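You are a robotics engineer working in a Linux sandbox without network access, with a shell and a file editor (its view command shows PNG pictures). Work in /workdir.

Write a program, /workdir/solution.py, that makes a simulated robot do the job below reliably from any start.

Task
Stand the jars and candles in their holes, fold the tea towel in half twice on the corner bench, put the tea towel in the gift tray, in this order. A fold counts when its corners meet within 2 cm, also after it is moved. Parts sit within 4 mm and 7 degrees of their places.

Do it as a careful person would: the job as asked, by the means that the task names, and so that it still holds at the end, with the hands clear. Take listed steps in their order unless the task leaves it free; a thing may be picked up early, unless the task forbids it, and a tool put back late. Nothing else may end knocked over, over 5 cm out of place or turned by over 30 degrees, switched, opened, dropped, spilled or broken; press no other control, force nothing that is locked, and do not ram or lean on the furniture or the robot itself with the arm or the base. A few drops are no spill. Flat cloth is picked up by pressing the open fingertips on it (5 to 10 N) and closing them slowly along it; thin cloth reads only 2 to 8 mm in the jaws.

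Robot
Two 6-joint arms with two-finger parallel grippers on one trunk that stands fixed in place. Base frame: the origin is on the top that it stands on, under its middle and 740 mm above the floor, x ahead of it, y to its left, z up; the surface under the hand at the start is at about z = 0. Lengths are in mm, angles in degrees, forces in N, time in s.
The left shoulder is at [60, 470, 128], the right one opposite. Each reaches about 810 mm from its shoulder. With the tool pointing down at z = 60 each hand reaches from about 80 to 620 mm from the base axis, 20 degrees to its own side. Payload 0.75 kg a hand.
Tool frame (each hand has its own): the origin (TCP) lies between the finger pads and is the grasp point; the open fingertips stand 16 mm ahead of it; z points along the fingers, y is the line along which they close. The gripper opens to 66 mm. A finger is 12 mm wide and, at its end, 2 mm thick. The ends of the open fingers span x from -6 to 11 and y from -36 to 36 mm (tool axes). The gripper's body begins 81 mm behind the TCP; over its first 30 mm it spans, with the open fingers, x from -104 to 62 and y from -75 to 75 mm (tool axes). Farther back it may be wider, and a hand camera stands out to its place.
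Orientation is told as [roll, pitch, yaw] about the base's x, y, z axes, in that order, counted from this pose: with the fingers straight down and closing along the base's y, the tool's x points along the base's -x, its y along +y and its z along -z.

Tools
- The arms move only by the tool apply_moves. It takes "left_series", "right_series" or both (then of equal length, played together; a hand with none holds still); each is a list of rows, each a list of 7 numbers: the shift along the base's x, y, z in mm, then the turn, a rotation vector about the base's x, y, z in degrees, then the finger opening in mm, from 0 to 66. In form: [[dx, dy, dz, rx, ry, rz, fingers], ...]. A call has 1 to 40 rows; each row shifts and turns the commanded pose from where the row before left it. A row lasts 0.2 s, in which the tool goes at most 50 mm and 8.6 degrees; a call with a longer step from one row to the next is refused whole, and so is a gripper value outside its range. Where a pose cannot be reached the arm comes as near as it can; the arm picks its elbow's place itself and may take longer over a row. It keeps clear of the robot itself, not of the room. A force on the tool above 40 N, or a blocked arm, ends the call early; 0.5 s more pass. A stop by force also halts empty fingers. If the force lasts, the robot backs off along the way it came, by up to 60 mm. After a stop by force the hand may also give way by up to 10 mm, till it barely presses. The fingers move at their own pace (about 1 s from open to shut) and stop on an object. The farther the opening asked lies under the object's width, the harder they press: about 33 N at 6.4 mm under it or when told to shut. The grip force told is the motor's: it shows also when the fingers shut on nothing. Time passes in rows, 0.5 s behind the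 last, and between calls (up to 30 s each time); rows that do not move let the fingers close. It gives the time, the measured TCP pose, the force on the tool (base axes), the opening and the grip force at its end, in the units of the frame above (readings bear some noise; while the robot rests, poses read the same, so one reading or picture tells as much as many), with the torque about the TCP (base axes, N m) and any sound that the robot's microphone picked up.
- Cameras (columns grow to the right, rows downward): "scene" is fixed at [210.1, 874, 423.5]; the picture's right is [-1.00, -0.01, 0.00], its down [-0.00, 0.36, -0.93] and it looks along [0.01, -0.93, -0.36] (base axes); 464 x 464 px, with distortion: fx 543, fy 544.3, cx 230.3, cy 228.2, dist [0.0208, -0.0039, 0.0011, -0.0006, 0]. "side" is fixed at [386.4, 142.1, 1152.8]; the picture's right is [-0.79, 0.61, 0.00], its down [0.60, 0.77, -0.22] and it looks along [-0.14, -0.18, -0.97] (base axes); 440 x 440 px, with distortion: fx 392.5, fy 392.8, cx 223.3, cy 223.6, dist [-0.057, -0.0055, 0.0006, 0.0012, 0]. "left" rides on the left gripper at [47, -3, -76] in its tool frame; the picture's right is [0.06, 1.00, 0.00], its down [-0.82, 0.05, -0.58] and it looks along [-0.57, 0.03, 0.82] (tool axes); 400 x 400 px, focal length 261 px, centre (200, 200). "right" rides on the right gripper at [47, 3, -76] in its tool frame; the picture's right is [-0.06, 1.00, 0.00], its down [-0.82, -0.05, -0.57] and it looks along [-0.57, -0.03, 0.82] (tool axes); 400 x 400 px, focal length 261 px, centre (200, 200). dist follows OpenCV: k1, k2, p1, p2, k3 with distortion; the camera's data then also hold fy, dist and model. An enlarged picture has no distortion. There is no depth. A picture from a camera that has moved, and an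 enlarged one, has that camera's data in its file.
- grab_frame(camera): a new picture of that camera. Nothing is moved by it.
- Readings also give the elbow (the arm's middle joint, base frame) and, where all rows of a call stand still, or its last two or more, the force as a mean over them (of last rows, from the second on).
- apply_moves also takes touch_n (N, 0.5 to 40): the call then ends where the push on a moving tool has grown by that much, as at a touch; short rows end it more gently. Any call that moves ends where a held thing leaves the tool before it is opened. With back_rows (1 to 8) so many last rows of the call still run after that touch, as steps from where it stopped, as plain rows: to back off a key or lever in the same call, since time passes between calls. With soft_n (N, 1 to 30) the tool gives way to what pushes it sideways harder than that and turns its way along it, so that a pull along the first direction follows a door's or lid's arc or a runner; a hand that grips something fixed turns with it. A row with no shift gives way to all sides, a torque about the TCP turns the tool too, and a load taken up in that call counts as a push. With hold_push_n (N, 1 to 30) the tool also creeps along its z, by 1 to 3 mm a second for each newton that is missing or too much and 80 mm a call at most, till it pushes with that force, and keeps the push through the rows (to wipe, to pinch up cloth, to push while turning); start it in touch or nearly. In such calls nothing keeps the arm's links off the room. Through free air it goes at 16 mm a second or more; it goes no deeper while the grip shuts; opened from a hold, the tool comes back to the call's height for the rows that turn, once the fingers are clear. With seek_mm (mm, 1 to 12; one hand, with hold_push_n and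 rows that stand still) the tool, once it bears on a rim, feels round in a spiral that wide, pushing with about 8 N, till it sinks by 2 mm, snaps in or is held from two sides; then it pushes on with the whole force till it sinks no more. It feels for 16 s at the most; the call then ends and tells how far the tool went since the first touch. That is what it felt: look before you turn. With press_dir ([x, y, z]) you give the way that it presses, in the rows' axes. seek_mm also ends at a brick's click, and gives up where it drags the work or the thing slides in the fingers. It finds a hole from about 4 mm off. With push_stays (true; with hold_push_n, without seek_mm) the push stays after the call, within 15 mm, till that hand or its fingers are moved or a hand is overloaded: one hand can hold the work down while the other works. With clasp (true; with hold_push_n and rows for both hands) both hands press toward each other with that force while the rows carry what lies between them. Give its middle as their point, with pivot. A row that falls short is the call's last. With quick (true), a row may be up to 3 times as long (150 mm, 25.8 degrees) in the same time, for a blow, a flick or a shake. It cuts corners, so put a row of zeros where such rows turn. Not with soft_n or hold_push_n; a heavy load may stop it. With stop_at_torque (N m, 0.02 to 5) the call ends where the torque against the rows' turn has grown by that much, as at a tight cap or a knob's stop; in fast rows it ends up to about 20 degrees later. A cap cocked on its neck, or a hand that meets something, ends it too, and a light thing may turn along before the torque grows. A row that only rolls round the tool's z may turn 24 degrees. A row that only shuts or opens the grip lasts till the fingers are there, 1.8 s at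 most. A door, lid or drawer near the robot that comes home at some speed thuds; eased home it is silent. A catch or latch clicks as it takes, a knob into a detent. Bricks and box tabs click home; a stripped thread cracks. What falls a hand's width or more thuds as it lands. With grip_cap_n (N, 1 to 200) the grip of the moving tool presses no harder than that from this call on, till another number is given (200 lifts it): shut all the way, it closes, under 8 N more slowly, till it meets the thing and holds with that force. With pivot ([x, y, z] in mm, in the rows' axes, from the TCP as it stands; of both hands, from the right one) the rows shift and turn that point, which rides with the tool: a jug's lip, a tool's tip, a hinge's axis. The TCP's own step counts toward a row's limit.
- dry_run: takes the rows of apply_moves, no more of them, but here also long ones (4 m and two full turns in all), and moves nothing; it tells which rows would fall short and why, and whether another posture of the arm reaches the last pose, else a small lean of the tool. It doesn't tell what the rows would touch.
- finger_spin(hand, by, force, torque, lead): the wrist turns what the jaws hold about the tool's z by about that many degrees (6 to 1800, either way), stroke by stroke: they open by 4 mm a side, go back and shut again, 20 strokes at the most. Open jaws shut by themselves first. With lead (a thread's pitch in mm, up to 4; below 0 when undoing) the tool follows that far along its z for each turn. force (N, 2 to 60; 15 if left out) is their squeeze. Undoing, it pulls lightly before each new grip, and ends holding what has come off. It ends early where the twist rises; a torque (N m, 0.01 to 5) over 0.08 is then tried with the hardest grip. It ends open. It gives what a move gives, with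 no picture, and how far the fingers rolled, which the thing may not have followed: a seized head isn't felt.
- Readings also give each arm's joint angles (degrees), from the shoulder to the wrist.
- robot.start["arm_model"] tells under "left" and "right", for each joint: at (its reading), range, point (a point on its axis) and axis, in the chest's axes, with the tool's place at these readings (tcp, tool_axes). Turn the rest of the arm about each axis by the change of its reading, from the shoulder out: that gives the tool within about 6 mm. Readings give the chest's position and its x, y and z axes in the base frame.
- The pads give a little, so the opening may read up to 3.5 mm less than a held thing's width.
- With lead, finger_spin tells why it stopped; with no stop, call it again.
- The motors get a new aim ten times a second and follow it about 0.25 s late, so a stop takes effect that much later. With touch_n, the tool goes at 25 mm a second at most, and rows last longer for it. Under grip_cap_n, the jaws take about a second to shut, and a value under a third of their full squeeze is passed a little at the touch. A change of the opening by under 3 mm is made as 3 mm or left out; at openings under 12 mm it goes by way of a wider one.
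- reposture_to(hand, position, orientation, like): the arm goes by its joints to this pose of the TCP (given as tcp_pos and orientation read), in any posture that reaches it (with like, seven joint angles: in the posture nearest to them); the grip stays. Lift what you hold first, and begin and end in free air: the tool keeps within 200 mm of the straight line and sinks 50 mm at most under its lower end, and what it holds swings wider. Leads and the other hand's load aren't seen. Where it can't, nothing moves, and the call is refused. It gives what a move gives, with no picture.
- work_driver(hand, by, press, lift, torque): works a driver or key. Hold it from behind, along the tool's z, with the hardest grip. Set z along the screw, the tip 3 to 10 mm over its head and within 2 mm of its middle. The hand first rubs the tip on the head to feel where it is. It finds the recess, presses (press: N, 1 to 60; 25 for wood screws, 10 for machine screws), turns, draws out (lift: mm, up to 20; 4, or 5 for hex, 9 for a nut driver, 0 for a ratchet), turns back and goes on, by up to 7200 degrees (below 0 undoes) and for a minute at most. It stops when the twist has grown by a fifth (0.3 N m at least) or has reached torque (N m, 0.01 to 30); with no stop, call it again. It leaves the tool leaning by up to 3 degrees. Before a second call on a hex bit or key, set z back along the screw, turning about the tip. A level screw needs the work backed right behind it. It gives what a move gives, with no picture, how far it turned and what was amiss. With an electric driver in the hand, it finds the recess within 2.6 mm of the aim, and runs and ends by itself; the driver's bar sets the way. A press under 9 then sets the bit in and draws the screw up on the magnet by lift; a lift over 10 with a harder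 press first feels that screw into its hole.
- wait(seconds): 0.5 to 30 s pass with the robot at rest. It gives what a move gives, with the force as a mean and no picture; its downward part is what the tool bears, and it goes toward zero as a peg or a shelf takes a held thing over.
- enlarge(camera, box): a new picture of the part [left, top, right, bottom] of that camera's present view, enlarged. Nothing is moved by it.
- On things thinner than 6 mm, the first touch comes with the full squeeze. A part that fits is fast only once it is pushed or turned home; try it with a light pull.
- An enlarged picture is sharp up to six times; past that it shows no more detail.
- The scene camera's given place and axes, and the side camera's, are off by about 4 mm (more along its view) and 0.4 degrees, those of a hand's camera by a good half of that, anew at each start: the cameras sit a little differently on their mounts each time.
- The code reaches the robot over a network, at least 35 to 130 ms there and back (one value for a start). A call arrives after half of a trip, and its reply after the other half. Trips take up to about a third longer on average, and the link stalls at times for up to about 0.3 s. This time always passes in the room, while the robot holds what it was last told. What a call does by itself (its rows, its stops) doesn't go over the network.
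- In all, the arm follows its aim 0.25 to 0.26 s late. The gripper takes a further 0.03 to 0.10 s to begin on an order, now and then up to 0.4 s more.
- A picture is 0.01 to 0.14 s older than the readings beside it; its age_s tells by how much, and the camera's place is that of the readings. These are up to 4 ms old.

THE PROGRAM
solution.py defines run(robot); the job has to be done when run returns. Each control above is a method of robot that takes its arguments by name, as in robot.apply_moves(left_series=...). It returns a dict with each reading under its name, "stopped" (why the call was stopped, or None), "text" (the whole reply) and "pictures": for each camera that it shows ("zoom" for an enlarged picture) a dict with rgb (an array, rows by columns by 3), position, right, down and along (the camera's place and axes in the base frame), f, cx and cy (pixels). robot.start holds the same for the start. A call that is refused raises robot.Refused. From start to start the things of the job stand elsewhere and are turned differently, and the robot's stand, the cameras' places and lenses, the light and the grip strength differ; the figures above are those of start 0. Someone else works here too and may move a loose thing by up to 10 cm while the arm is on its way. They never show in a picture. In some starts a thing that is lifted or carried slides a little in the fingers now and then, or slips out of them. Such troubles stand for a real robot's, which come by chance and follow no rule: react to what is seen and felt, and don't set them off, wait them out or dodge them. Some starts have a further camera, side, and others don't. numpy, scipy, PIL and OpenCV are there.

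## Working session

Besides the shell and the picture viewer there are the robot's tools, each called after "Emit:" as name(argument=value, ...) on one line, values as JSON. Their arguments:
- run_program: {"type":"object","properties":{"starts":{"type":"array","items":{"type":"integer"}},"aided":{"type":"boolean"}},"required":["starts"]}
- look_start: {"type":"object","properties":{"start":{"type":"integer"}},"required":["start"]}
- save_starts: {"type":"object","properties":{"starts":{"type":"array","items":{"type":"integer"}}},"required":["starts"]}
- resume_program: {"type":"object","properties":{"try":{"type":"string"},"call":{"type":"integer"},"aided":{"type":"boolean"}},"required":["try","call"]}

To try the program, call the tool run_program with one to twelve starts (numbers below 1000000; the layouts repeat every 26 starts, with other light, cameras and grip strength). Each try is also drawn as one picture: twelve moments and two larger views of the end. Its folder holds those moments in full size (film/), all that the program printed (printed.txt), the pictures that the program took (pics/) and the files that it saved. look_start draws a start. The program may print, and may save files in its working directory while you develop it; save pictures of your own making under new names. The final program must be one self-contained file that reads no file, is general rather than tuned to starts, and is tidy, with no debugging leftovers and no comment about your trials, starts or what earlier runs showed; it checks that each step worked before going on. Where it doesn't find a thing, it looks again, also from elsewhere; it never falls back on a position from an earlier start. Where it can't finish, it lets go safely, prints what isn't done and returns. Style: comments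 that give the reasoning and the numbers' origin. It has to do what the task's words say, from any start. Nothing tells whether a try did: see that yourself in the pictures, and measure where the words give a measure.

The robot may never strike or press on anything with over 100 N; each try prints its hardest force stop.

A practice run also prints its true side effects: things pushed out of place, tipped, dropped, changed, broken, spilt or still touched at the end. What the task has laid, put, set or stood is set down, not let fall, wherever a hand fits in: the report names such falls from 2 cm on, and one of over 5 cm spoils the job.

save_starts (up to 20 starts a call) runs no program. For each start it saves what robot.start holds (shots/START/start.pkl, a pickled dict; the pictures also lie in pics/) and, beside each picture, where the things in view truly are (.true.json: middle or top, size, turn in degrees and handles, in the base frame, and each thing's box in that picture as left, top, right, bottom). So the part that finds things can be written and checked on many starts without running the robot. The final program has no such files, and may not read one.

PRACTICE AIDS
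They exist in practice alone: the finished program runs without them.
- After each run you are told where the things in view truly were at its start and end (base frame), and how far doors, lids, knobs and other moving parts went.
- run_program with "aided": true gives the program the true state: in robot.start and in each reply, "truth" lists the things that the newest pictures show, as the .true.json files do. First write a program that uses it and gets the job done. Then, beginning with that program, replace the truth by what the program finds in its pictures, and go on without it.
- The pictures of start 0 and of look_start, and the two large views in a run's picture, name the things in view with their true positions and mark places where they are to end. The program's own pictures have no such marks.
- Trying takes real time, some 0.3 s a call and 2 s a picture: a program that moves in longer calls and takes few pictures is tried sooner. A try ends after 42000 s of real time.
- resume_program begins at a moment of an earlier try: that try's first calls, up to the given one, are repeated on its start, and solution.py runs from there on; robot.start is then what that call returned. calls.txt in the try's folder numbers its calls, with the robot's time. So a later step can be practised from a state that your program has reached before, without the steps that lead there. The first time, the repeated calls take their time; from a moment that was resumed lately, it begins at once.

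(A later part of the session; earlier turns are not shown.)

```bash
cd /workdir && cat src/75_site* src/72_stack* src/20_motion*; cat exp/e6.py exp/k6.py exp/k7.py
```

```text
# ---------------------------------------------------------------- the room left for the towel

# The board's floor and rim are 6 and 10 mm high; a candle on it or in its hole reaches up to 80 mm.
BOARD_FLOOR, BOARD_TOP, PARTS_TOP = 6.0, 10.0, 80.0


def rectangle(middle, angle, half, count=12):
    return vec(middle[:2], 0) + raised(box_sides(0, vec(half), count)[0] / 0.975, 0) @ turn_z(angle).T


def cheapest(choices, costs, lack):
    """The choice for which cost and `lack` are least together; the latter is slow to work out."""
    best = (np.inf, None)
    for index in np.argsort(costs):
        if costs[index] >= best[0]:
            break
        best = min(best, (costs[index] + lack(choices[index]), choices[index]), key=lambda entry: entry[0])
    return best[1]


class Site:
    """What the towel and the hands have to keep clear of: tray, board, parts, trunk and wall."""

    def __init__(self, eyes):
        self.eyes = eyes
        self.plan = Plan((0, -100), (660, 620), 2.0)
        self.board = np.zeros(self.plan.shape, bool)
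        self.from_board = np.full(self.plan.shape, 500.0)
        self.loose_parts = []

    def notice(self, picture):
        """Marks the board where the picture shows its tan, and clears it where it shows bench or towel."""
        seen = self.plan.draw(picture.lens, shrink(picture.free & (picture.light > 35), 2), BOARD_TOP) > 0.99
        warmth = self.plan.draw(picture.lens, blur(picture.warmth, 1.0), BOARD_TOP)
        yellow = self.plan.draw(picture.lens, picture.yellow, BOARD_TOP)
        tan = seen & (warmth > 0.11) & (yellow > -0.12) & (self.eyes.tray.distance(self.plan.xy) > 150)
        board = self.board & ~(seen & (warmth < 0.07)) | tan
        for piece in pieces(grow(shrink(board, 3), 3), 1000)[:1]:
            hull = cv2.convexHull(border(piece))
            self.board = cv2.fillConvexPoly(np.zeros(self.plan.shape, np.uint8), hull, 1) > 0
            self.from_board = distance_to(self.board) - distance_to(~self.board)
            self.from_board *= self.plan.step

    @property
    def board_edge(self):
        return np.min(self.plan.xy[self.board][:, 1], initial=250.0)

    def board_gap(self, points):
        return sample(self.from_board, self.plan.cell(points), 300.0)

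    def gap(self, points):
        """Level distance to the nearest thing. Cloth may brush the board, which is low and empty."""
        points = np.asarray(points)
        return np.min([self.eyes.tray.distance(points), self.board_gap(points) + 6, WALL_X - points[..., 0],
                       np.linalg.norm(points[..., :2], axis=-1) - 55], axis=0)

    def room(self, hand, pose, opening):
        """The least gap that an arm in this pose leaves to any of these things."""
        balls, tray = arm_balls(hand, *pose, opening), self.eyes.tray
        places, radii = balls[:, :3], balls[:, 3]
        tall = [(tray.to_base(at, 0), PART_RADIUS[kind]) for kind, at in HOLES]
        tall += [(part.middle, part.radius + 5) for part in self.loose_parts]
        prisms = [(np.maximum(tray.distance(places), -tray.distance(places, BAY_MIDDLE, BAY_HALF)), TRAY_TOP),
                  (self.board_gap(places), BOARD_TOP)]
        prisms += [(np.linalg.norm((places - foot)[:, :2], axis=1) - radius, PARTS_TOP) for foot, radius in tall]
        gaps = [np.hypot(np.maximum(beside, 0), np.maximum(places[:, 2] - top, 0)) - radii for beside, top in prisms]
        # The balls behind the fingers are some 15 mm larger than the hand.
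        above_bench = (places[:, 2] - radii)[2 * len(FINGER_BALLS):] + 15
        return min(np.min(gaps), above_bench.min(), (WALL_X - places[:, 0] - radii).min(), ball_gap(balls, TRUNK_BALLS))

    def lack(self, steps, opening):
        """By how many mm or degrees the worst of these sets of poses is out of reach or too near to something."""
        return max(max(2 - joint_margin(hand, *pose), 5 - self.room(hand, pose, opening), 0)
                   + max(8 - clearance(poses, opening), 0) for poses in steps for hand, pose in poses.items())

    def crowding(self, middles, angle, half):
        """How badly a rectangle of cloth at each of these places would run against something."""
        gaps = self.gap(np.asarray(middles)[..., None, :] + rectangle((0, 0), angle, half, 16))
        return np.maximum(14 - gaps.min(-1), 0) ** 2 / 14 + 0.05 * np.maximum(40 - gaps.min(-1), 0)

    def way_for(self, half, start, goal, handles):
        """The least crowded way for a rectangle of cloth between two poses (middle, angle).

        It goes in steps of up to 10 degrees and 30 mm, and keeps its `handles` well within reach."""
        plan = Plan((120, -200), (470, 300), 10.0)
        turned = wrap(goal[1] - start[1])
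        angles = start[1] + turned * vec([0] * 4, np.linspace(0, 1, int(abs(turned) / 10) + 2), [1] * 4)
        effort = 0.15 * (np.mgrid[-3:4, -3:4] ** 2).sum(0)
        totals = [np.linalg.norm(plan.points(0) - start[0], axis=2) ** 2]
        for angle in angles:
            cost = self.crowding(plan.points(0), angle, half)
            for hand, handle in handles.items():
                places = plan.points(0) + turn_z(angle) @ handle
                cost += np.maximum(170 - np.linalg.norm(places, axis=2), 0)
                cost += np.maximum(np.linalg.norm(places - on_bench(SHOULDER[hand]), axis=2) - 590, 0)
            totals.append(cost + ndimage.grey_erosion(totals[-1], structure=-effort, mode="nearest"))
        way = [goal]
        for total, angle in zip(totals[:0:-1], angles[::-1]):
            step = ((plan.points(0) - way[-1][0]) ** 2).sum(2) / plan.step ** 2
            way.append((plan.points(0).reshape(-1, 3)[(total + 0.15 * step + 1e3 * (step > 19)).argmin()], angle))
        return [start] + way[::-1]

    def best_ways(self, ways, opening):
        """Picks from each hand's list of (cost, poses) so that all is within reach and keeps clear.

        Gives the poses for each hand, and by how many mm or degrees the best choice still falls short."""
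        def lack(hand, poses):
            rolls = [joints(hand, *pose)[5] for pose in poses]
            wraps_round = np.abs(np.diff(rolls)).max(initial=0) > 150
            return (max(2 - min(joint_margin(hand, *pose) for pose in poses), 0) + 50 * wraps_round
                    + max(5 - min(self.room(hand, pose, opening) for pose in poses), 0))

        ranked = [sorted(((cost + 10 * (short := lack(hand, poses)), short, poses) for cost, poses in options),
                         key=lambda way: way[0])[:20] for hand, options in ways.items()]
        best = (np.inf, np.inf, None)
        for choice in sorted(product(*ranked), key=lambda choice: sum(way[0] for way in choice)):
            cost, short = (sum(way[i] for way in choice) for i in (0, 1))
            if cost >= best[0]:
                break
            paths = dict(zip(ways, (way[2] for way in choice)))
            close = max(10 - min(clearance(dict(zip(paths, poses)), opening) for poses in zip(*paths.values())), 0)
            best = min(best, (cost + 10 * close, short + close, paths), key=lambda entry: entry[0])
        return best[2], best[1]

    def lane(self):
        """The middle and heading of the roomiest place for the flat towel that both hands reach, and the gap it leaves."""
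        def gap(y, angle):
            return self.gap(rectangle((320, y), angle, (LENGTH / 2, WIDTH / 2), 24)).min()

        def score(place):
            room = gap(*place)
            return min(room, 15) + 0.2 * min(room, 45) - 0.1 * abs(place[0] - 20) - 0.4 * abs(place[1])

        y, angle = max(product(range(-60, 171, 4), range(-12, 13, 2)), key=score)
        return vec(320, y, 0), float(angle), gap(y, angle)


# ---------------------------------------------------------------- measuring the folded towel

class Half:
    """The towel folded once: its top layer, counted from the open end, and the outline of both layers.

    A layer that ends short may be hidden, but it makes the outline larger than that of a neat half."""

    def __init__(self, top, cloth):
        def beyond(starts, way):
            return float(np.median([cloth.reach(start, way) for start in starts]))

        def stripe(side):
            rays = top.at(np.arange(20, 60, 5)[:, None], side * np.arange(100, 134, 0.5))
            return [ray[(cloth.at(cloth.red, ray) > 0.5).argmax()] for ray in rays]

        self.top, self.middle, self.angle = top, top.at(LENGTH / 4, 0), top.angle + 90
        # For each side (the sign of v): the outline's u at the open end and at the crease, and its v at the corner.
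        vs = {side: side * np.arange(90, 121, 5) for side in (1, -1)}
        end = {side: 30 - beyond(top.at(30, vs[side]), -top.u) for side in vs}
        self.crease = {side: 160 + beyond(top.at(160, vs[side]), top.u) for side in vs}
        edge = {side: side * (100 + beyond(top.at(np.arange(15, 50, 5), side * 100), side * top.v)) for side in vs}
        self.drift = (edge[1] + edge[-1]) / 2
        # By how much the layers miss each other at the worse corner; the crease's bulge adds 3 mm to the length.
        self.miss = np.hypot(edge[1] - edge[-1] - WIDTH, max(2 * abs(self.crease[side] - end[side] - LENGTH / 2 - 3) for side in vs))
        self.neat = len(top.own) >= 8 and self.miss < 22
        # A lower layer that stands out shows as a wider hem. On the far side, the second fold adds to that.
        self.offset = beyond(stripe(1), top.v) - beyond(stripe(-1), -top.v)
        self.true = self.miss < 17 and -10 < self.offset < 5.5

    def at(self, along, across):
        """The place so far from the crease and from the near side, midway between the layers."""
        return self.top.at(self.crease[-1] - along, across - WIDTH / 2 + self.drift * along / (LENGTH / 2 - 30))


class Quarter:
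    """The towel folded twice, as the rectangle round its outline; its open end lies to the left of `angle`."""

    def __init__(self, cloth, near_angle):
        middle, size, angle = cv2.minAreaRect(cloth.rim[:, :2].astype(np.float32))
        quarters = round((near_angle - angle) / 90)
        self.middle, self.angle = vec(middle, 0), angle + 90 * quarters
        self.width, self.length = size[::-1] if quarters % 2 else size
        self.fill = cloth.mask.sum() / (self.width * self.length)
        inward = toward(self.angle + 90)
        self.crease = self.middle - cloth.reach(self.middle, -inward) * inward
        # Layers that miss each other by 2 cm make the outline 1 cm larger than that of a neat towel.
        self.neat = abs(self.width - 142) < 13 and abs(self.length - 201) < 14 and self.fill > 0.85


# ---------------------------------------------------------------- moving

ROW_TIME, ROW_TURN, MAX_ROWS = 0.2, 7.8, 40


def parked(hand):
    return vec(300, 330 * SIDE[hand], 280), tool_axes(0)


class Arm:
    """One arm: its last reading, and how far each joint's command stands ahead of it (its play).

    The command itself is never told. For each joint, a Kalman filter over the play and the
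    friction's size learns both from where the free arm comes to rest."""

    def __init__(self, hand):
        self.hand = hand
        self.play, self.friction = np.zeros(6), np.ones(6)
        self.doubt = np.tile(np.diag([1.0, 0.25 ** 2]), (6, 1, 1))
        self.asked_opening = None
        self.bias = PoseBias(hand)

    def read(self, reply):
        get = lambda name: reply[f"{self.hand}_{name}"]
        self.read_place = vec(get("tcp_pos"))
        self.read_axes = Rotation.from_euler("xyz", get("orientation"), degrees=True).as_matrix() @ FINGERS_DOWN
        self.force = vec(get("wrist_force"))
        self.opening = get("opening")
        self.grip = get("grasp_force")
        if self.asked_opening is None:
            self.asked_opening = 0.0 if self.grip > 5 else min(self.opening, 66.0)

    @property
    def pose(self):
        return self.bias.true_pose(self.read_place, self.read_axes)

    @property
    def place(self):
        return self.pose[0]

    @property
    def axes(self):
        return self.pose[1]

    def command(self, q):
        frames, _, _, tcp = links(self.hand, q + joint_lag(self.hand, q)[0] + self.play)
        return tcp, frames[5]

    def rows(self, poses, opening):
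        """Rows that take the arm through `poses` (as read), with the joints' lag allowed for."""
        q = joints(self.hand, self.read_place, self.read_axes)
        place, axes = self.command(q)
        rows, play = [], self.play
        for pose in poses:
            next_q = joints(self.hand, *pose)
            friction = joint_lag(self.hand, next_q)[1] * self.friction
            self.play = np.clip(self.play + 5 * (next_q - q), -friction, friction)
            next_place, next_axes = self.command(next_q)
            rows.append(vec(next_place - place, rotvec(next_axes @ axes.T), opening).tolist())
            q, place, axes = next_q, next_place, next_axes
        self.play = play
        return rows

    def moved(self, rows, reply, bearing):
        """Takes a move's reply; what the rows asked and the joints did not follow is their play."""
        before = expected = joints(self.hand, self.read_place, self.read_axes)
        place, axes = self.command(before)
        for row in rows:
            place, axes = place + row[:3], turn(row[3:6]) @ axes
            asked = joints(self.hand, place, axes)
            weight, friction = joint_lag(self.hand, expected)
            way = np.clip((asked - weight - expected) / (friction * self.friction), -1, 1)
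            expected = asked - weight - way * friction * self.friction
        self.read(reply)
        self.asked_opening = rows[-1][6]
        q = joints(self.hand, self.read_place, self.read_axes)
        weight, friction = joint_lag(self.hand, q)
        self.play = asked - q - weight
        if reply["stopped"] or f"{self.hand} hand out of reach" in reply["text"]:
            self.play = np.clip(-weight, -friction, friction)
        elif not bearing:
            self.doubt[:, 0, 0] += (0.15 * friction) ** 2 * (abs(q - before).sum() / 20 + 0.1)
            for j in range(6):
                if abs(q[j] - before[j]) > 0.08 and abs(way[j]) > 0.9:
                    self.learn_play(j, np.sign(way[j]) * friction[j])
                elif abs(self.play[j]) > friction[j] * self.friction[j]:
                    self.learn_play(j, np.sign(self.play[j]) * friction[j])

    def learn_play(self, j, edge):
        """Joint j was dragged along, so its play is truly at this edge of the friction's band."""
        slopes, noise = vec(1, edge), (0.3 * abs(edge) + 0.02) ** 2
        surprise = self.play[j] - edge * self.friction[j]
        if surprise ** 2 > 6 * (slopes @ self.doubt[j] @ slopes + noise):
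            # The robot has shifted the command by itself, as it does to keep up a push.
            self.doubt[j, 0, 0] += 25 * surprise ** 2
        gain = self.doubt[j] @ slopes / (slopes @ self.doubt[j] @ slopes + noise)
        self.doubt[j] -= np.outer(gain, slopes @ self.doubt[j])
        self.play[j] -= gain[0] * surprise
        self.friction[j] = np.clip(self.friction[j] + gain[1] * surprise, 0.4, 1.8)


class Body:
    """Moves the two arms along straight lines between true poses."""

    def __init__(self, robot):
        self.robot = robot
        self.arm = {hand: Arm(hand) for hand in HANDS}
        for arm in self.arm.values():
            arm.read(robot.start)

    def apply(self, series, bearing=False, **options):
        """Plays rows for one hand or both; gives why they were stopped, or None.

        `bearing` tells that the move ends against something, which says nothing about friction."""
        parts = np.max([[np.ceil(max(norm(row[:3]) / 49.5, norm(row[3:6]) / 8.5, 1)) for row in rows]
                        for rows in series.values()], axis=0).astype(int).tolist()
        series = {hand: [[v / n for v in row[:6]] + row[6:] for row, n in zip(rows, parts) for _ in range(n)]
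                  for hand, rows in series.items()}
        count = len(next(iter(series.values())))
        for first in range(0, count, MAX_ROWS):
            part = {hand: rows[first:first + MAX_ROWS] for hand, rows in series.items()}
            reply = self.robot.apply_moves(**{f"{hand}_series": rows for hand, rows in part.items()}, **options)
            for hand, arm in self.arm.items():
                if hand in part:
                    arm.moved(part[hand], reply, bearing or "hold_push_n" in options)
                else:
                    arm.read(reply)
            self.reply = reply
            if reply["stopped"]:
                return reply["stopped"]
        return None

    def follow(self, paths, speed=220.0, opening=None, rest=1, **options):
        """Takes each hand in `paths` through its list of (place, axes), the hands in step."""
        knots = {}
        for hand, path in paths.items():
            arm = self.arm[hand]
            places, axes = zip((arm.read_place, arm.read_axes), *(arm.bias.read_pose(*pose) for pose in path))
            knots[hand] = np.array(places), Rotation.from_matrix(np.array(axes))
        length = np.max([np.maximum(np.linalg.norm(np.diff(places, axis=0), axis=1) / (speed * ROW_TIME),
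                                    np.degrees((turns[1:] * turns[:-1].inv()).magnitude()) / ROW_TURN)
                         for places, turns in knots.values()], axis=0)
        times = vec(0, np.cumsum(np.maximum(length, 1e-3)))
        ticks = np.linspace(0, times[-1], int(np.ceil(times[-1])) + 1)[1:]
        series = {}
        for hand, (places, turns) in knots.items():
            arm = self.arm[hand]
            poses = zip(np.array([np.interp(ticks, times, column) for column in places.T]).T,
                        Slerp(times, turns)(ticks).as_matrix())
            asked = arm.asked_opening if opening is None else opening
            series[hand] = arm.rows(poses, asked) + [[0] * 6 + [asked]] * rest
        return self.apply(series, **options)

    def move(self, hand, place, axes=None, **options):
        axes = self.arm[hand].axes if axes is None else axes
        return self.follow({hand: [(vec(place), axes)]}, **options)

    def route(self, hand, goal, height, spread):
        """Up to `height`, outward by `spread`, by the joints to the same beside the goal, and in to it."""
        ends = [within_reach(hand, vec(place[:2], height), axes) if place[2] < height else (place, axes)
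                for place, axes in (self.arm[hand].pose, goal)]
        floor = min(place[2] for place, _ in ends)
        aside = [joints(hand, place + [0, SIDE[hand] * spread, 0], axes) for place, axes in ends]
        between = [links(hand, q) for q in np.linspace(*aside, 14)]
        between = [(vec(tcp[:2], max(tcp[2], floor)), frames[5]) for frames, _, _, tcp in between]
        return [ends[0]] + between + [ends[1], goal]

    def routes(self, goals, height):
        """The most direct routes for the hands in `goals` on which the arms keep apart."""
        still = {hand: self.arm[hand].pose for hand in HANDS if hand not in goals}
        for spread, lift in ((0, 0), (70, 0), (150, 0), (150, 120), (240, 120)):
            paths = {hand: self.route(hand, goal, height + lift, spread) for hand, goal in goals.items()}
            gaps = [clearance({**still, **dict(zip(paths, poses))}, 40) for poses in zip(*paths.values())]
            if min(gaps) >= min(20, gaps[0] - 3, gaps[-1] - 3):
                return paths
        raise Trouble("the arms are in each other's way")

    def travel(self, goals, height=150.0, **options):
        """Moves to the poses in `goals`, not sideways below `height`.

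        Up there the joints go straight to their goal, so no joint leaves its range on the way.
        A row that brushes the end of the reach ends its call; the rest is then planned anew."""
        for _ in range(3):
            stopped = self.follow(self.routes(goals, height), **options)
            if stopped or all(norm(self.arm[hand].place - pose[0]) < 25 for hand, pose in goals.items()):
                break
        return stopped

    def park(self, hands=HANDS, **options):
        return self.travel({hand: parked(hand) for hand in hands}, **options)

    def settle(self, goals, tolerance=2.0, tries=3, **options):
        """Moves to the poses in `goals` and takes up what the soft joints leave over."""
        for _ in range(tries):
            stopped = self.follow({hand: [pose] for hand, pose in goals.items()}, rest=1, **options)
            goals = {hand: pose for hand, pose in goals.items()
                     if norm(self.arm[hand].place - pose[0]) > tolerance}
            if stopped or not goals:
                return stopped
        return None

    def shift(self, shifts, rows=1, **options):
        """Shifts the command as it stands, as is needed while a hand bears on something."""
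        return self.apply({hand: [vec(vec(by) / rows, 0, 0, 0, self.arm[hand].asked_opening).tolist()] * rows
                           for hand, by in shifts.items()}, **options)

    def fingers(self, hands, openings, **options):
        return self.apply({hand: [[0] * 6 + [float(o)] for o in openings] for hand in hands}, **options)
def last_seen(run,call):
    import re
    l=[x for x in open(f'/workdir/runs/{run}_start{startno()}/notes.txt') if ('QUARTER' in x or ' HALF ' in x) and int(x.split()[0][1:])<=call][-1]
    m=re.search(r"\((-?\d+),(-?\d+),0\)(?:', |a)(-?\d+)",l); return 'QUARTER' in l,vec(float(m.group(1)),float(m.group(2)),0),float(m.group(3))
def run(robot):
    begin(robot,'128'); t.has_hung=True
    quarter,m,a=last_seen('128',{5:199,10:199,18:119}[startno()])
    t.stow(t.measure_quarter(m,a) if quarter else t.fold_again(t.measure_half(m,a+90))); note('END')
def run(robot): whole(robot)
def run(robot): whole(robot,False)
```

```bash
cd /workdir && for s in 69 56; do echo == $s; grep -n -E "QUARTER|SLIP|take_quarter|HALF|fold_over" runs/134_start$s/notes.txt | cut -c1-230 | head -24; done; cat dev/t96.py | head -40; cat exp/e3.py
```

```text
== 69
27:#380 t630 HALF [109] Half(298,2,0)a-1 n9 miss12 off-7.0 c198/198 (200,133,4) (200,138,6) (201,-135,3) (204,-141,2) gaps [5, 6, 274, 273, 268, 279]
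28:#388 t658 HALF [110] Half(351,21,0)a-88 n9 miss13 off-7.0 c196/198 (472,126,6) (479,125,6) (212,104,2) (207,101,2) gaps [7, 5, 266, 267, 260, 273]
31:#418 t707 fold_over Half(351,21,0)a-88 n9 miss13 off-7.0 c196/198 -> None open 20.4 20.0
32:#420 t712 QUARTER [115] ('(421,29,0)', 0, 142, 203, 0.96) (488,128,2) (493,125,3) (493,116,4) (490,116,6) gaps [5, 3, 12, 9, 13, 9]
33:#428 t736 QUARTER [116] ('(421,29,0)', -79, 140, 203, 0.95) (532,-13,2) (531,-21,2) (527,-24,3) (524,-21,5) gaps [8, 4, 11, 5, 12, 7]
34:#435 t748 SLIP ['stow', 'take_quarter', 'sweep'] 0.0 65.9
36:#439 t754 QUARTER [118] ('(433,27,0)', -83, 141, 202, 0.95) (542,-23,2) (540,-31,2) (536,-34,3) (533,-31,5) gaps [8, 4, 12, 5, 12, 7]
37:#446 t768 SLIP ['stow', 'take_quarter', 'sweep'] 0.0 65.9
39:#450 t774 QUARTER [120] ('(444,26,0)', -90, 142, 201, 0.96) (548,-33,2) (545,-41,2) (540,-44,3) (538,-40,5) gaps [8, 4, 12, 5, 13, 7]
40:#457 t788 SLIP ['stow', 'take_quarter', 'sweep'] 0.0 65.9
42:#461 t795 QUARTER [122] ('(454,24,0)', -94, 142, 202, 0.94) (553,-44,2) (550,-51,2) (545,-54,3) (542,-50,5) gaps [7, 5, 12, 5, 12, 8]
43:#468 t809 SLIP ['stow', 'take_quarter', 'sweep'] 0.0 65.9
45:#472 t815 QUARTER [124] ('(456,23,0)', -94, 142, 202, 0.94) (554,-46,2) (551,-53,2) (546,-55,3) (543,-51,5) gaps [7, 5, 12, 5, 12, 8]
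84:#681 t1299 HALF [191] Half(299,-3,0)a1 n9 miss7 off0.0 c196/196 (205,-142,1) (240,-109,2) (196,133,1) (195,132,4) gaps [48, 3, 274, 245, 275, 245]
85:#689 t1327 HALF [192] Half(345,20,0)a-89 n9 miss7 off-0.2 c197/195 (211,107,1) (243,71,1) (476,122,1) (478,122,2) gaps [48, 2, 267, 238, 265, 240]
88:#719 t1376 fold_over Half(345,20,0)a-89 n9 miss7 off-0.2 c197/195 -> None open 19.6 20.0
89:#721 t1381 QUARTER [197] ('(416,22,0)', 0, 141, 199, 0.96) (480,116,12) (468,106,27) (483,118,1) (486,118,2) gaps [21, 3, 11, 32, 11, 33]
90:#729 t1407 QUARTER [198] ('(421,6,0)', -74, 140, 201, 0.95) (531,-31,12) (518,-21,27) (534,-34,1) (534,-36,2) gaps [22, 2, 11, 33, 11, 33]
91:#752 t1444 take_quarter Quarter -> Scoop open 23.7 3.3
92:#759 t1466 QUARTER [200] ('(360,-454,0)', 442, 143, 206, 0.92) (276,-375,17) (267,-394,31) (274,-378,7) (274,-373,8) gaps [25, 5, 9, 29, 10, 31]
93:#770 t1485 QUARTER [203] ('(355,-406,0)', 443, 143, 206, 0.92) (271,-326,17) (262,-345,31) (269,-329,7) (269,-324,8) gaps [25, 5, 9, 29, 10, 31]
== 56
31:#416 t680 HALF [116] Half(292,26,0)a-2 n9 miss11 off-3.0 c198/197 (205,160,1) (205,164,4) (204,-110,2) (219,-102,6) gaps [5, 17, 262, 274, 270, 266]
32:#424 t707 HALF [117] Half(358,41,0)a-82 n9 miss6 off-3.2 c194/197 (468,154,1) (472,156,4) (217,104,2) (228,90,7) gaps [5, 18, 248, 260, 255, 252]
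33:#432 t722 HALF [118] Half(357,44,0)a-87 n9 miss7 off-3.5 c194/196 (477,150,1) (480,152,4) (222,121,2) (232,106,7) gaps [4, 18, 248, 259, 256, 252]
36:#462 t769 fold_over Half(357,44,0)a-87 n9 miss7 off-3.5 c194/196 -> None open 20.5 19.8
37:#464 t775 QUARTER [123] ('(416,47,0)', 3, 142, 201, 0.93) (479,144,1) (484,145,4) (483,144,11) (421,139,23) gaps [5, 63, 62, 7, 10, 66]
38:#472 t796 QUARTER [124] ('(420,40,0)', -80, 141, 201, 0.93) (524,-14,1) (524,-20,4) (522,-19,13) (501,64,16) gaps [6, 85, 82, 9, 13, 87]
40:#480 t809 SLIP ['stow', 'take_quarter', 'carry'] 0.6 65.9
42:#484 t815 QUARTER [126] ('(416,40,0)', -78, 143, 198, 0.93) (522,-10,1) (523,-16,4) (521,-15,12) (497,65,16) gaps [6, 83, 80, 8, 12, 85]
43:#491 t829 SLIP ['stow', 'take_quarter', 'sweep'] 0.0 65.9
45:#495 t835 QUARTER [128] ('(405,39,0)', -75, 142, 198, 0.95) (515,-5,1) (516,-11,4) (512,-11,12) (487,64,17) gaps [6, 79, 76, 8, 12, 81]
46:#502 t849 SLIP ['stow', 'take_quarter', 'sweep'] 0.3 65.9
48:#506 t856 QUARTER [130] ('(390,40,0)', -73, 142, 198, 0.95) (503,1,1) (505,-5,4) (500,-5,12) (472,65,18) gaps [7, 75, 73, 9, 12, 78]
49:#513 t869 SLIP ['stow', 'take_quarter', 'sweep'] 0.0 65.9
51:#517 t877 QUARTER [132] ('(388,40,0)', -73, 142, 196, 0.95) (503,1,1) (504,-4,4) (499,-5,12) (472,63,18) gaps [5, 73, 71, 9, 13, 75]
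84:#703 t1316 HALF [193] Half(292,23,0)a-0 n9 miss8 off-2.0 c198/198 (202,-112,5) (207,-120,1) (202,157,1) (213,145,3) gaps [10, 16, 257, 277, 269, 265]
85:#711 t1344 HALF [194] Half(356,40,0)a-82 n9 miss4 off-4.8 c194/196 (221,111,5) (213,106,1) (466,157,1) (464,144,3) gaps [10, 13, 245, 258, 249, 253]
86:#719 t1358 HALF [195] Half(355,43,0)a-85 n9 miss10 off-3.8 c196/196 (221,116,5) (212,111,1) (475,153,2) (472,140,3) gaps [11, 13, 252, 266, 256, 261]
89:#750 t1406 fold_over Half(355,43,0)a-85 n9 miss10 off-3.8 c196/196 -> None open 20.2 20.5
90:#752 t1412 QUARTER [200] ('(417,50,0)', 7, 146, 201, 0.9) (465,156,13) (467,150,19) (473,150,1) (469,138,2) gaps [8, 12, 21, 18, 15, 20]
91:#760 t1432 QUARTER [201] ('(425,43,0)', -78, 144, 204, 0.92) (538,4,12) (533,1,19) (531,-7,1) (519,-3,2) gaps [9, 12, 22, 19, 17, 22]
92:#767 t1444 SLIP ['stow', 'take_quarter', 'sweep'] 0.0 65.9
94:#771 t1450 QUARTER [203] ('(420,42,0)', -76, 144, 203, 0.92) (535,9,12) (529,6,19) (529,-3,1) (516,0,2) gaps [9, 13, 23, 20, 17, 22]
95:#778 t1465 SLIP ['stow', 'take_quarter', 'sweep'] 0.0 65.9
97:#782 t1471 QUARTER [205] ('(421,44,0)', -76, 143, 203, 0.92) (534,10,12) (529,6,19) (528,-2,1) (516,1,2) gaps [9, 12, 22, 19, 17, 21]
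import sys,re; sys.path.insert(0,'/workdir/dev')
from off import *
tiles=[]
for d in sorted(sum([glob.glob(f'/workdir/runs/{r}_start*') for r in sys.argv[1:]],[])):
    try: lines=open(d+'/notes.txt').read().split('\n')
    except: continue
    for i,l in enumerate(lines):
        m=re.search(r"QUARTER \[(\d+)\] \('\((-?\d+),(-?\d+),0\)', (-?\d+)",l)
        if m and -110<int(m.group(4))<-30 and int(m.group(3))>-150:
            p=kept(d.split('/')[-1],int(m.group(1))); cloth=Cloth([p],6.0); q=Quarter(cloth,int(m.group(4)))
            inw=toward(q.angle+90); left=toward(q.angle+180)
            side=cloth.reach(q.crease+15*inw,left); end=40-cloth.reach(q.crease+40*inw+(side-12)*left,-inw)
            print(d.split('/')[-1],l.split()[0],'fold at %.1f crease at %.1f'%(side,end),'|',lines[i+1][:70])
def last_quarter():
    import re
    l=[x for x in open(f'/workdir/runs/128_start{startno()}/notes.txt') if 'QUARTER' in x or 'take_quarter' in x]
    x=l[[i for i,v in enumerate(l) if 'take_quarter' in v][0]-1]
    m=re.search(r"'\((-?\d+),(-?\d+),0\)', (-?\d+)",x); return vec(float(m.group(1)),float(m.group(2)),0),float(m.group(3))
def run(robot):
    begin(robot,'128')
    q=t.measure_quarter(*last_quarter()); locate_tray(b,e)
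    scoop=Scoop(q.crease,q.angle+90); p=scoop.edge+30*toward(scoop.angle+90)+15*UP
    def peek(right=True):
        S.zoomat('scene',p,80)
        if right: S.grab_frame(camera='right')
        note('L',short(turn_z(-scoop.angle)@(t.tip(LEFT)-scoop.edge)),'R',short(turn_z(-scoop.angle)@(t.tip(RIGHT)-scoop.edge)),L.opening,R.opening)
    t.sweep(scoop.at_corner(), 40, toward(scoop.angle)); peek(False)
    t.carry([scoop.raised()], speed=80); peek(False)
    b.travel(scoop.under(-25, 50), opening=66, height=100)
    t.carry([scoop.under(-12, 17)])
    b.settle(scoop.under(-12), speed=60); peek()
    t.carry([scoop.under(scoop.DEPTH)], speed=60); peek()
    t.carry([scoop.under(scoop.DEPTH, 8) | scoop.raised(30)], speed=60, rest=0)
    for opening in (53, 40, 30, 20, 12, 0):
        t.carry([scoop.under(scoop.DEPTH, 8, opening)], opening=opening, rest=0)
    b.fingers([RIGHT], [0, 0]); peek()
```

```bash
cd /workdir && for s in 52 53 58 60 66 67; do echo == $s; grep -E "QUARTER|take_quarter" runs/134_start$s/notes.txt | cut -c1-200 | head -5; done; cat dev/devlib.py | head -80; sed -n 1,30p dev/pics.py
```

```text
== 52
#383 t623 QUARTER [103] ('(404,61,0)', 2, 141, 199, 0.97) (467,160,1) (470,160,4) (473,157,7) (470,152,8) gaps [4, 5, 11, 5, 9, 8]
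#391 t644 QUARTER [104] ('(401,55,0)', -80, 140, 201, 0.95) (512,10,1) (511,6,4) (509,2,8) (508,5,9) gaps [5, 3, 10, 6, 11, 5]
#414 t680 take_quarter Quarter -> Scoop open 24.1 4.0
#421 t702 QUARTER [106] ('(320,-482,0)', 444, 143, 210, 0.91) (237,-472,7) (237,-406,7) (234,-403,9) (225,-418,9) gaps [66, 17, 55, 4, 69, 17]
#425 t706 QUARTER [108] ('(321,-481,0)', 444, 143, 211, 0.91) (237,-472,7) (237,-406,7) (234,-403,9) (225,-418,9) gaps [66, 17, 55, 4, 69, 17]
== 53
#463 t813 QUARTER [123] ('(415,11,0)', 0, 140, 200, 0.96) (480,107,1) (484,106,2) (486,106,4) (482,103,6) gaps [4, 5, 6, 2, 6, 5]
#471 t839 QUARTER [124] ('(426,-4,0)', -74, 139, 203, 0.94) (533,-43,1) (531,-47,2) (532,-47,4) (527,-43,5) gaps [4, 6, 7, 2, 5, 6]
#494 t878 take_quarter Quarter -> Scoop open 23.8 4.0
#501 t900 QUARTER [126] ('(468,-406,0)', 151, 144, 203, 0.93) (359,-453,7) (359,-456,9) (356,-454,11) (363,-460,11) gaps [3, 9, 9, 4, 5, 6]
#512 t919 QUARTER [129] ('(382,-336,0)', 150, 144, 204, 0.93) (273,-383,7) (272,-387,9) (269,-384,11) (276,-390,11) gaps [4, 9, 8, 4, 5, 5]
== 58
#421 t754 QUARTER [115] ('(407,20,0)', 0, 141, 203, 0.97) (466,115,1) (470,118,4) (472,110,5) (469,102,6) gaps [5, 8, 14, 8, 8, 16]
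#429 t779 QUARTER [116] ('(403,21,0)', -82, 139, 207, 0.94) (507,-29,1) (508,-34,4) (501,-39,5) (495,-36,6) gaps [5, 6, 14, 8, 12, 13]
#452 t816 take_quarter Quarter -> Scoop open 23.8 3.5
#459 t838 QUARTER [118] ('(352,-410,0)', 215, 142, 202, 0.94) (354,-526,7) (353,-529,10) (347,-529,11) (356,-524,12) gaps [4, 10, 5, 6, 8, 6]
#463 t843 QUARTER [120] ('(352,-410,0)', 215, 142, 202, 0.95) (354,-526,7) (353,-529,10) (347,-529,11) (356,-524,12) gaps [4, 10, 5, 6, 8, 6]
== 60
#418 t685 QUARTER [112] ('(413,13,0)', 0, 139, 202, 0.97) (482,107,1) (483,107,4) (480,102,5) (478,101,7) gaps [3, 3, 9, 5, 6, 8]
#426 t710 QUARTER [113] ('(405,-0,0)', -72, 139, 203, 0.96) (522,-38,1) (521,-40,3) (516,-40,5) (514,-38,6) gaps [3, 3, 9, 5, 7, 7]
#451 t750 take_quarter Quarter -> Scoop open 23.8 4.1
#458 t771 QUARTER [115] ('(371,-326,0)', 154, 142, 204, 0.94) (265,-381,7) (265,-384,10) (264,-381,11) (269,-391,11) gaps [4, 11, 11, 3, 4, 8]
#469 t790 QUARTER [118] ('(295,-285,0)', 334, 143, 205, 0.93) (190,-341,7) (189,-344,10) (188,-342,11) (193,-350,11) gaps [4, 9, 10, 2, 4, 7]
== 66
#433 t691 QUARTER [119] ('(404,60,0)', 7, 141, 202, 0.95) (453,165,1) (455,165,5) (462,155,4) (457,154,8) gaps [4, 6, 13, 12, 13, 11]
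#441 t711 QUARTER [120] ('(398,58,0)', -79, 140, 199, 0.95) (502,11,1) (503,9,5) (494,2,4) (481,2,10) gaps [4, 14, 24, 11, 12, 23]
#465 t747 take_quarter Quarter -> Scoop open 23.8 3.6
#472 t769 QUARTER [122] ('(342,-331,0)', 182, 143, 203, 0.94) (279,-435,7) (278,-437,10) (272,-432,11) (283,-434,12) gaps [3, 11, 6, 7, 8, 6]
#483 t793 QUARTER [125] ('(340,-173,0)', 176, 143, 204, 0.92) (264,-268,7) (263,-270,10) (257,-264,11) (268,-267,12) gaps [3, 11, 6, 8, 9, 6]
== 67
#468 t822 QUARTER [129] ('(410,8,0)', -4, 140, 202, 0.96) (491,107,1) (496,107,3) (494,101,9) (490,102,10) gaps [5, 4, 10, 8, 10, 10]
#476 t847 QUARTER [130] ('(405,4,0)', -78, 140, 201, 0.96) (526,-38,1) (527,-43,3) (521,-42,9) (521,-37,10) gaps [5, 5, 10, 8, 10, 11]
#499 t884 take_quarter Quarter -> Scoop open 23.9 3.1
#508 t911 QUARTER [132] ('(378,-25,0)', -57, 148, 217, 0.88) (323,-126,4) (341,-131,2) (358,-133,2) (355,-124,1) gaps [18, 9, 32, 17, 35, 15]
#660 t1269 QUARTER [170] ('(415,6,0)', -4, 141, 203, 0.95) (498,103,1) (499,103,3) (500,93,12) (496,97,16) gaps [2, 6, 16, 13, 15, 14]
# development wrapper: logs calls, truth and pictures
import pickle, json, cv2, numpy as np, time, os
np.set_printoptions(precision=1,suppress=True,linewidth=200)
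class Spy:
    def __init__(s,robot,savepics=False):
        s._r=robot; s.start=robot.start; s.Refused=robot.Refused; s.truth=robot.start.get('truth'); s.n=0; s.np=0
        s.f=open('log.txt','w',buffering=1); s.clock=robot.start.get('clock',0); s.last=robot.start; s.savepics=savepics; s.tag=''
    def log(s,*a): print(*a,file=s.f)
    def __getattr__(s,name):
        fn=getattr(s._r,name)
        def call(**kw):
            s.n+=1
            try: r=fn(**kw)
            except s.Refused as e:
                s.log(f'#{s.n} {name} REFUSED {e}'); raise
            s.truth=r.get('truth',s.truth)
            if 'clock' in r:
                s.clock=r['clock']; s.last=r
                with open('moves.pkl','ab') as f: pickle.dump((name,kw,{k:v for k,v in r.items() if k not in('pictures','text','truth')}),f)
                o={k:(len(v) if k.endswith('series') else v) for k,v in kw.items()}
                hs=[h for h in('left','right') if h+'_series' in kw] or ['left','right']
                s.log(f'#{s.n} t={s.clock} {name[:5]}',' '.join(f'{k[:6]}={v}' for k,v in o.items()),' | '.join(f"{h[0]} {r[h+'_tcp_pos']} {r[h+'_orientation']} F{r[h+'_wrist_force']} o{r[h+'_opening']} g{r[h+'_grasp_force']}" for h in hs))
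                extra=[l for l in r['text'].split('\n') if not l.startswith(('clock','left_','right_','chest','left joints','right joints'))]
                if extra: s.log('   TEXT',extra)
            if r.get('pictures'):
                s.np+=1; p=list(r['pictures'].values())[0]
                s.log(f'#{s.n} pic {s.np} {kw} {s.tag}')
                pickle.dump(dict(pic={k:v for k,v in p.items() if k!='rgb'},kw=kw,tag=s.tag,call=s.n,last={k:v for k,v in s.last.items() if k not in('pictures','text','truth','arm_model')},truth=s.truth),open(f'p{s.np:03d}.pkl','wb'))
                cv2.imwrite(f'p{s.np:03d}.png',p['rgb'][:,:,::-1])
            return r
        return call
    def thing(s,name): return [t for t in s.truth if t['name']==name]
    def corners(s): return np.array(s.thing('tea towel')[0]['own_corners'])
    def towel(s,msg=''):
        t=s.thing('tea towel')[0]; m=f"   towel {msg} {[[int(v) for v in c] for c in t['own_corners']]} open {t['lies_open']} top {t['top_z']} "+str({k:v for k,v in t.items() if k not in('name','own_corners','lies_open','top_z','corners','box','centre')} or '')
        s.log(m); print(m); return t
    def zoomat(s,cam,p,half):
        c=s.start['pictures'].get(cam) if cam in('scene','side') else None
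        if c is None:
            c=s.grab_frame(camera=cam)['pictures'][cam]
            if cam in ('scene','side'): s.start['pictures'][cam]=c
        q=np.array([c['right'],c['down'],c['along']])@(np.array(p)-c['position']); u=c['f']*q[:2]/q[2]+[c['cx'],c['cy']]; r=c['f']*half/q[2]
        W=c['rgb'].shape[0]; r=min(r,W/2-1); u=np.clip(u,r,W-r)
        return s.enlarge(camera=cam,box=[int(v) for v in(u[0]-r,u[1]-r,u[0]+r,u[1]+r)])
# pics.py RUN cols size [RUN/]start:n-m,k ...: raw pictures of a run
import sys,cv2,numpy as np,glob,os
run,cols,size=sys.argv[1],int(sys.argv[2]),int(sys.argv[3]); ims=[]
if os.path.exists('/workdir/viz/a.png'): os.remove('/workdir/viz/a.png')
for a in sys.argv[4:]:
    if '/' in a: run,a=a.split('/')
    r=run
    if ':' in a: s,a=a.split(':'); r=f'{run}_start{s}'
    r=glob.glob(f'/workdir/runs/{r}' if 'start' in r else f'/workdir/runs/{r}_*')[0]
    for rng in a.split(','):
      lo,hi=(rng.split('-')+[rng])[:2]
      for n in range(int(lo),int(hi)+1):
        if not os.path.exists(f'{r}/p{n:03d}.png'): continue
        im=cv2.resize(cv2.imread(f'{r}/p{n:03d}.png'),(size,size),interpolation=cv2.INTER_AREA); cv2.putText(im,f"{r.split('start')[-1]}:{n}",(4,14),0,.5,(0,255,255),2); ims.append(im)
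ims+=[ims[0]*0]*(-len(ims)%cols); cv2.imwrite('/workdir/viz/a.png',np.vstack([np.hstack(ims[i:i+cols]) for i in range(0,len(ims),cols)]))
```

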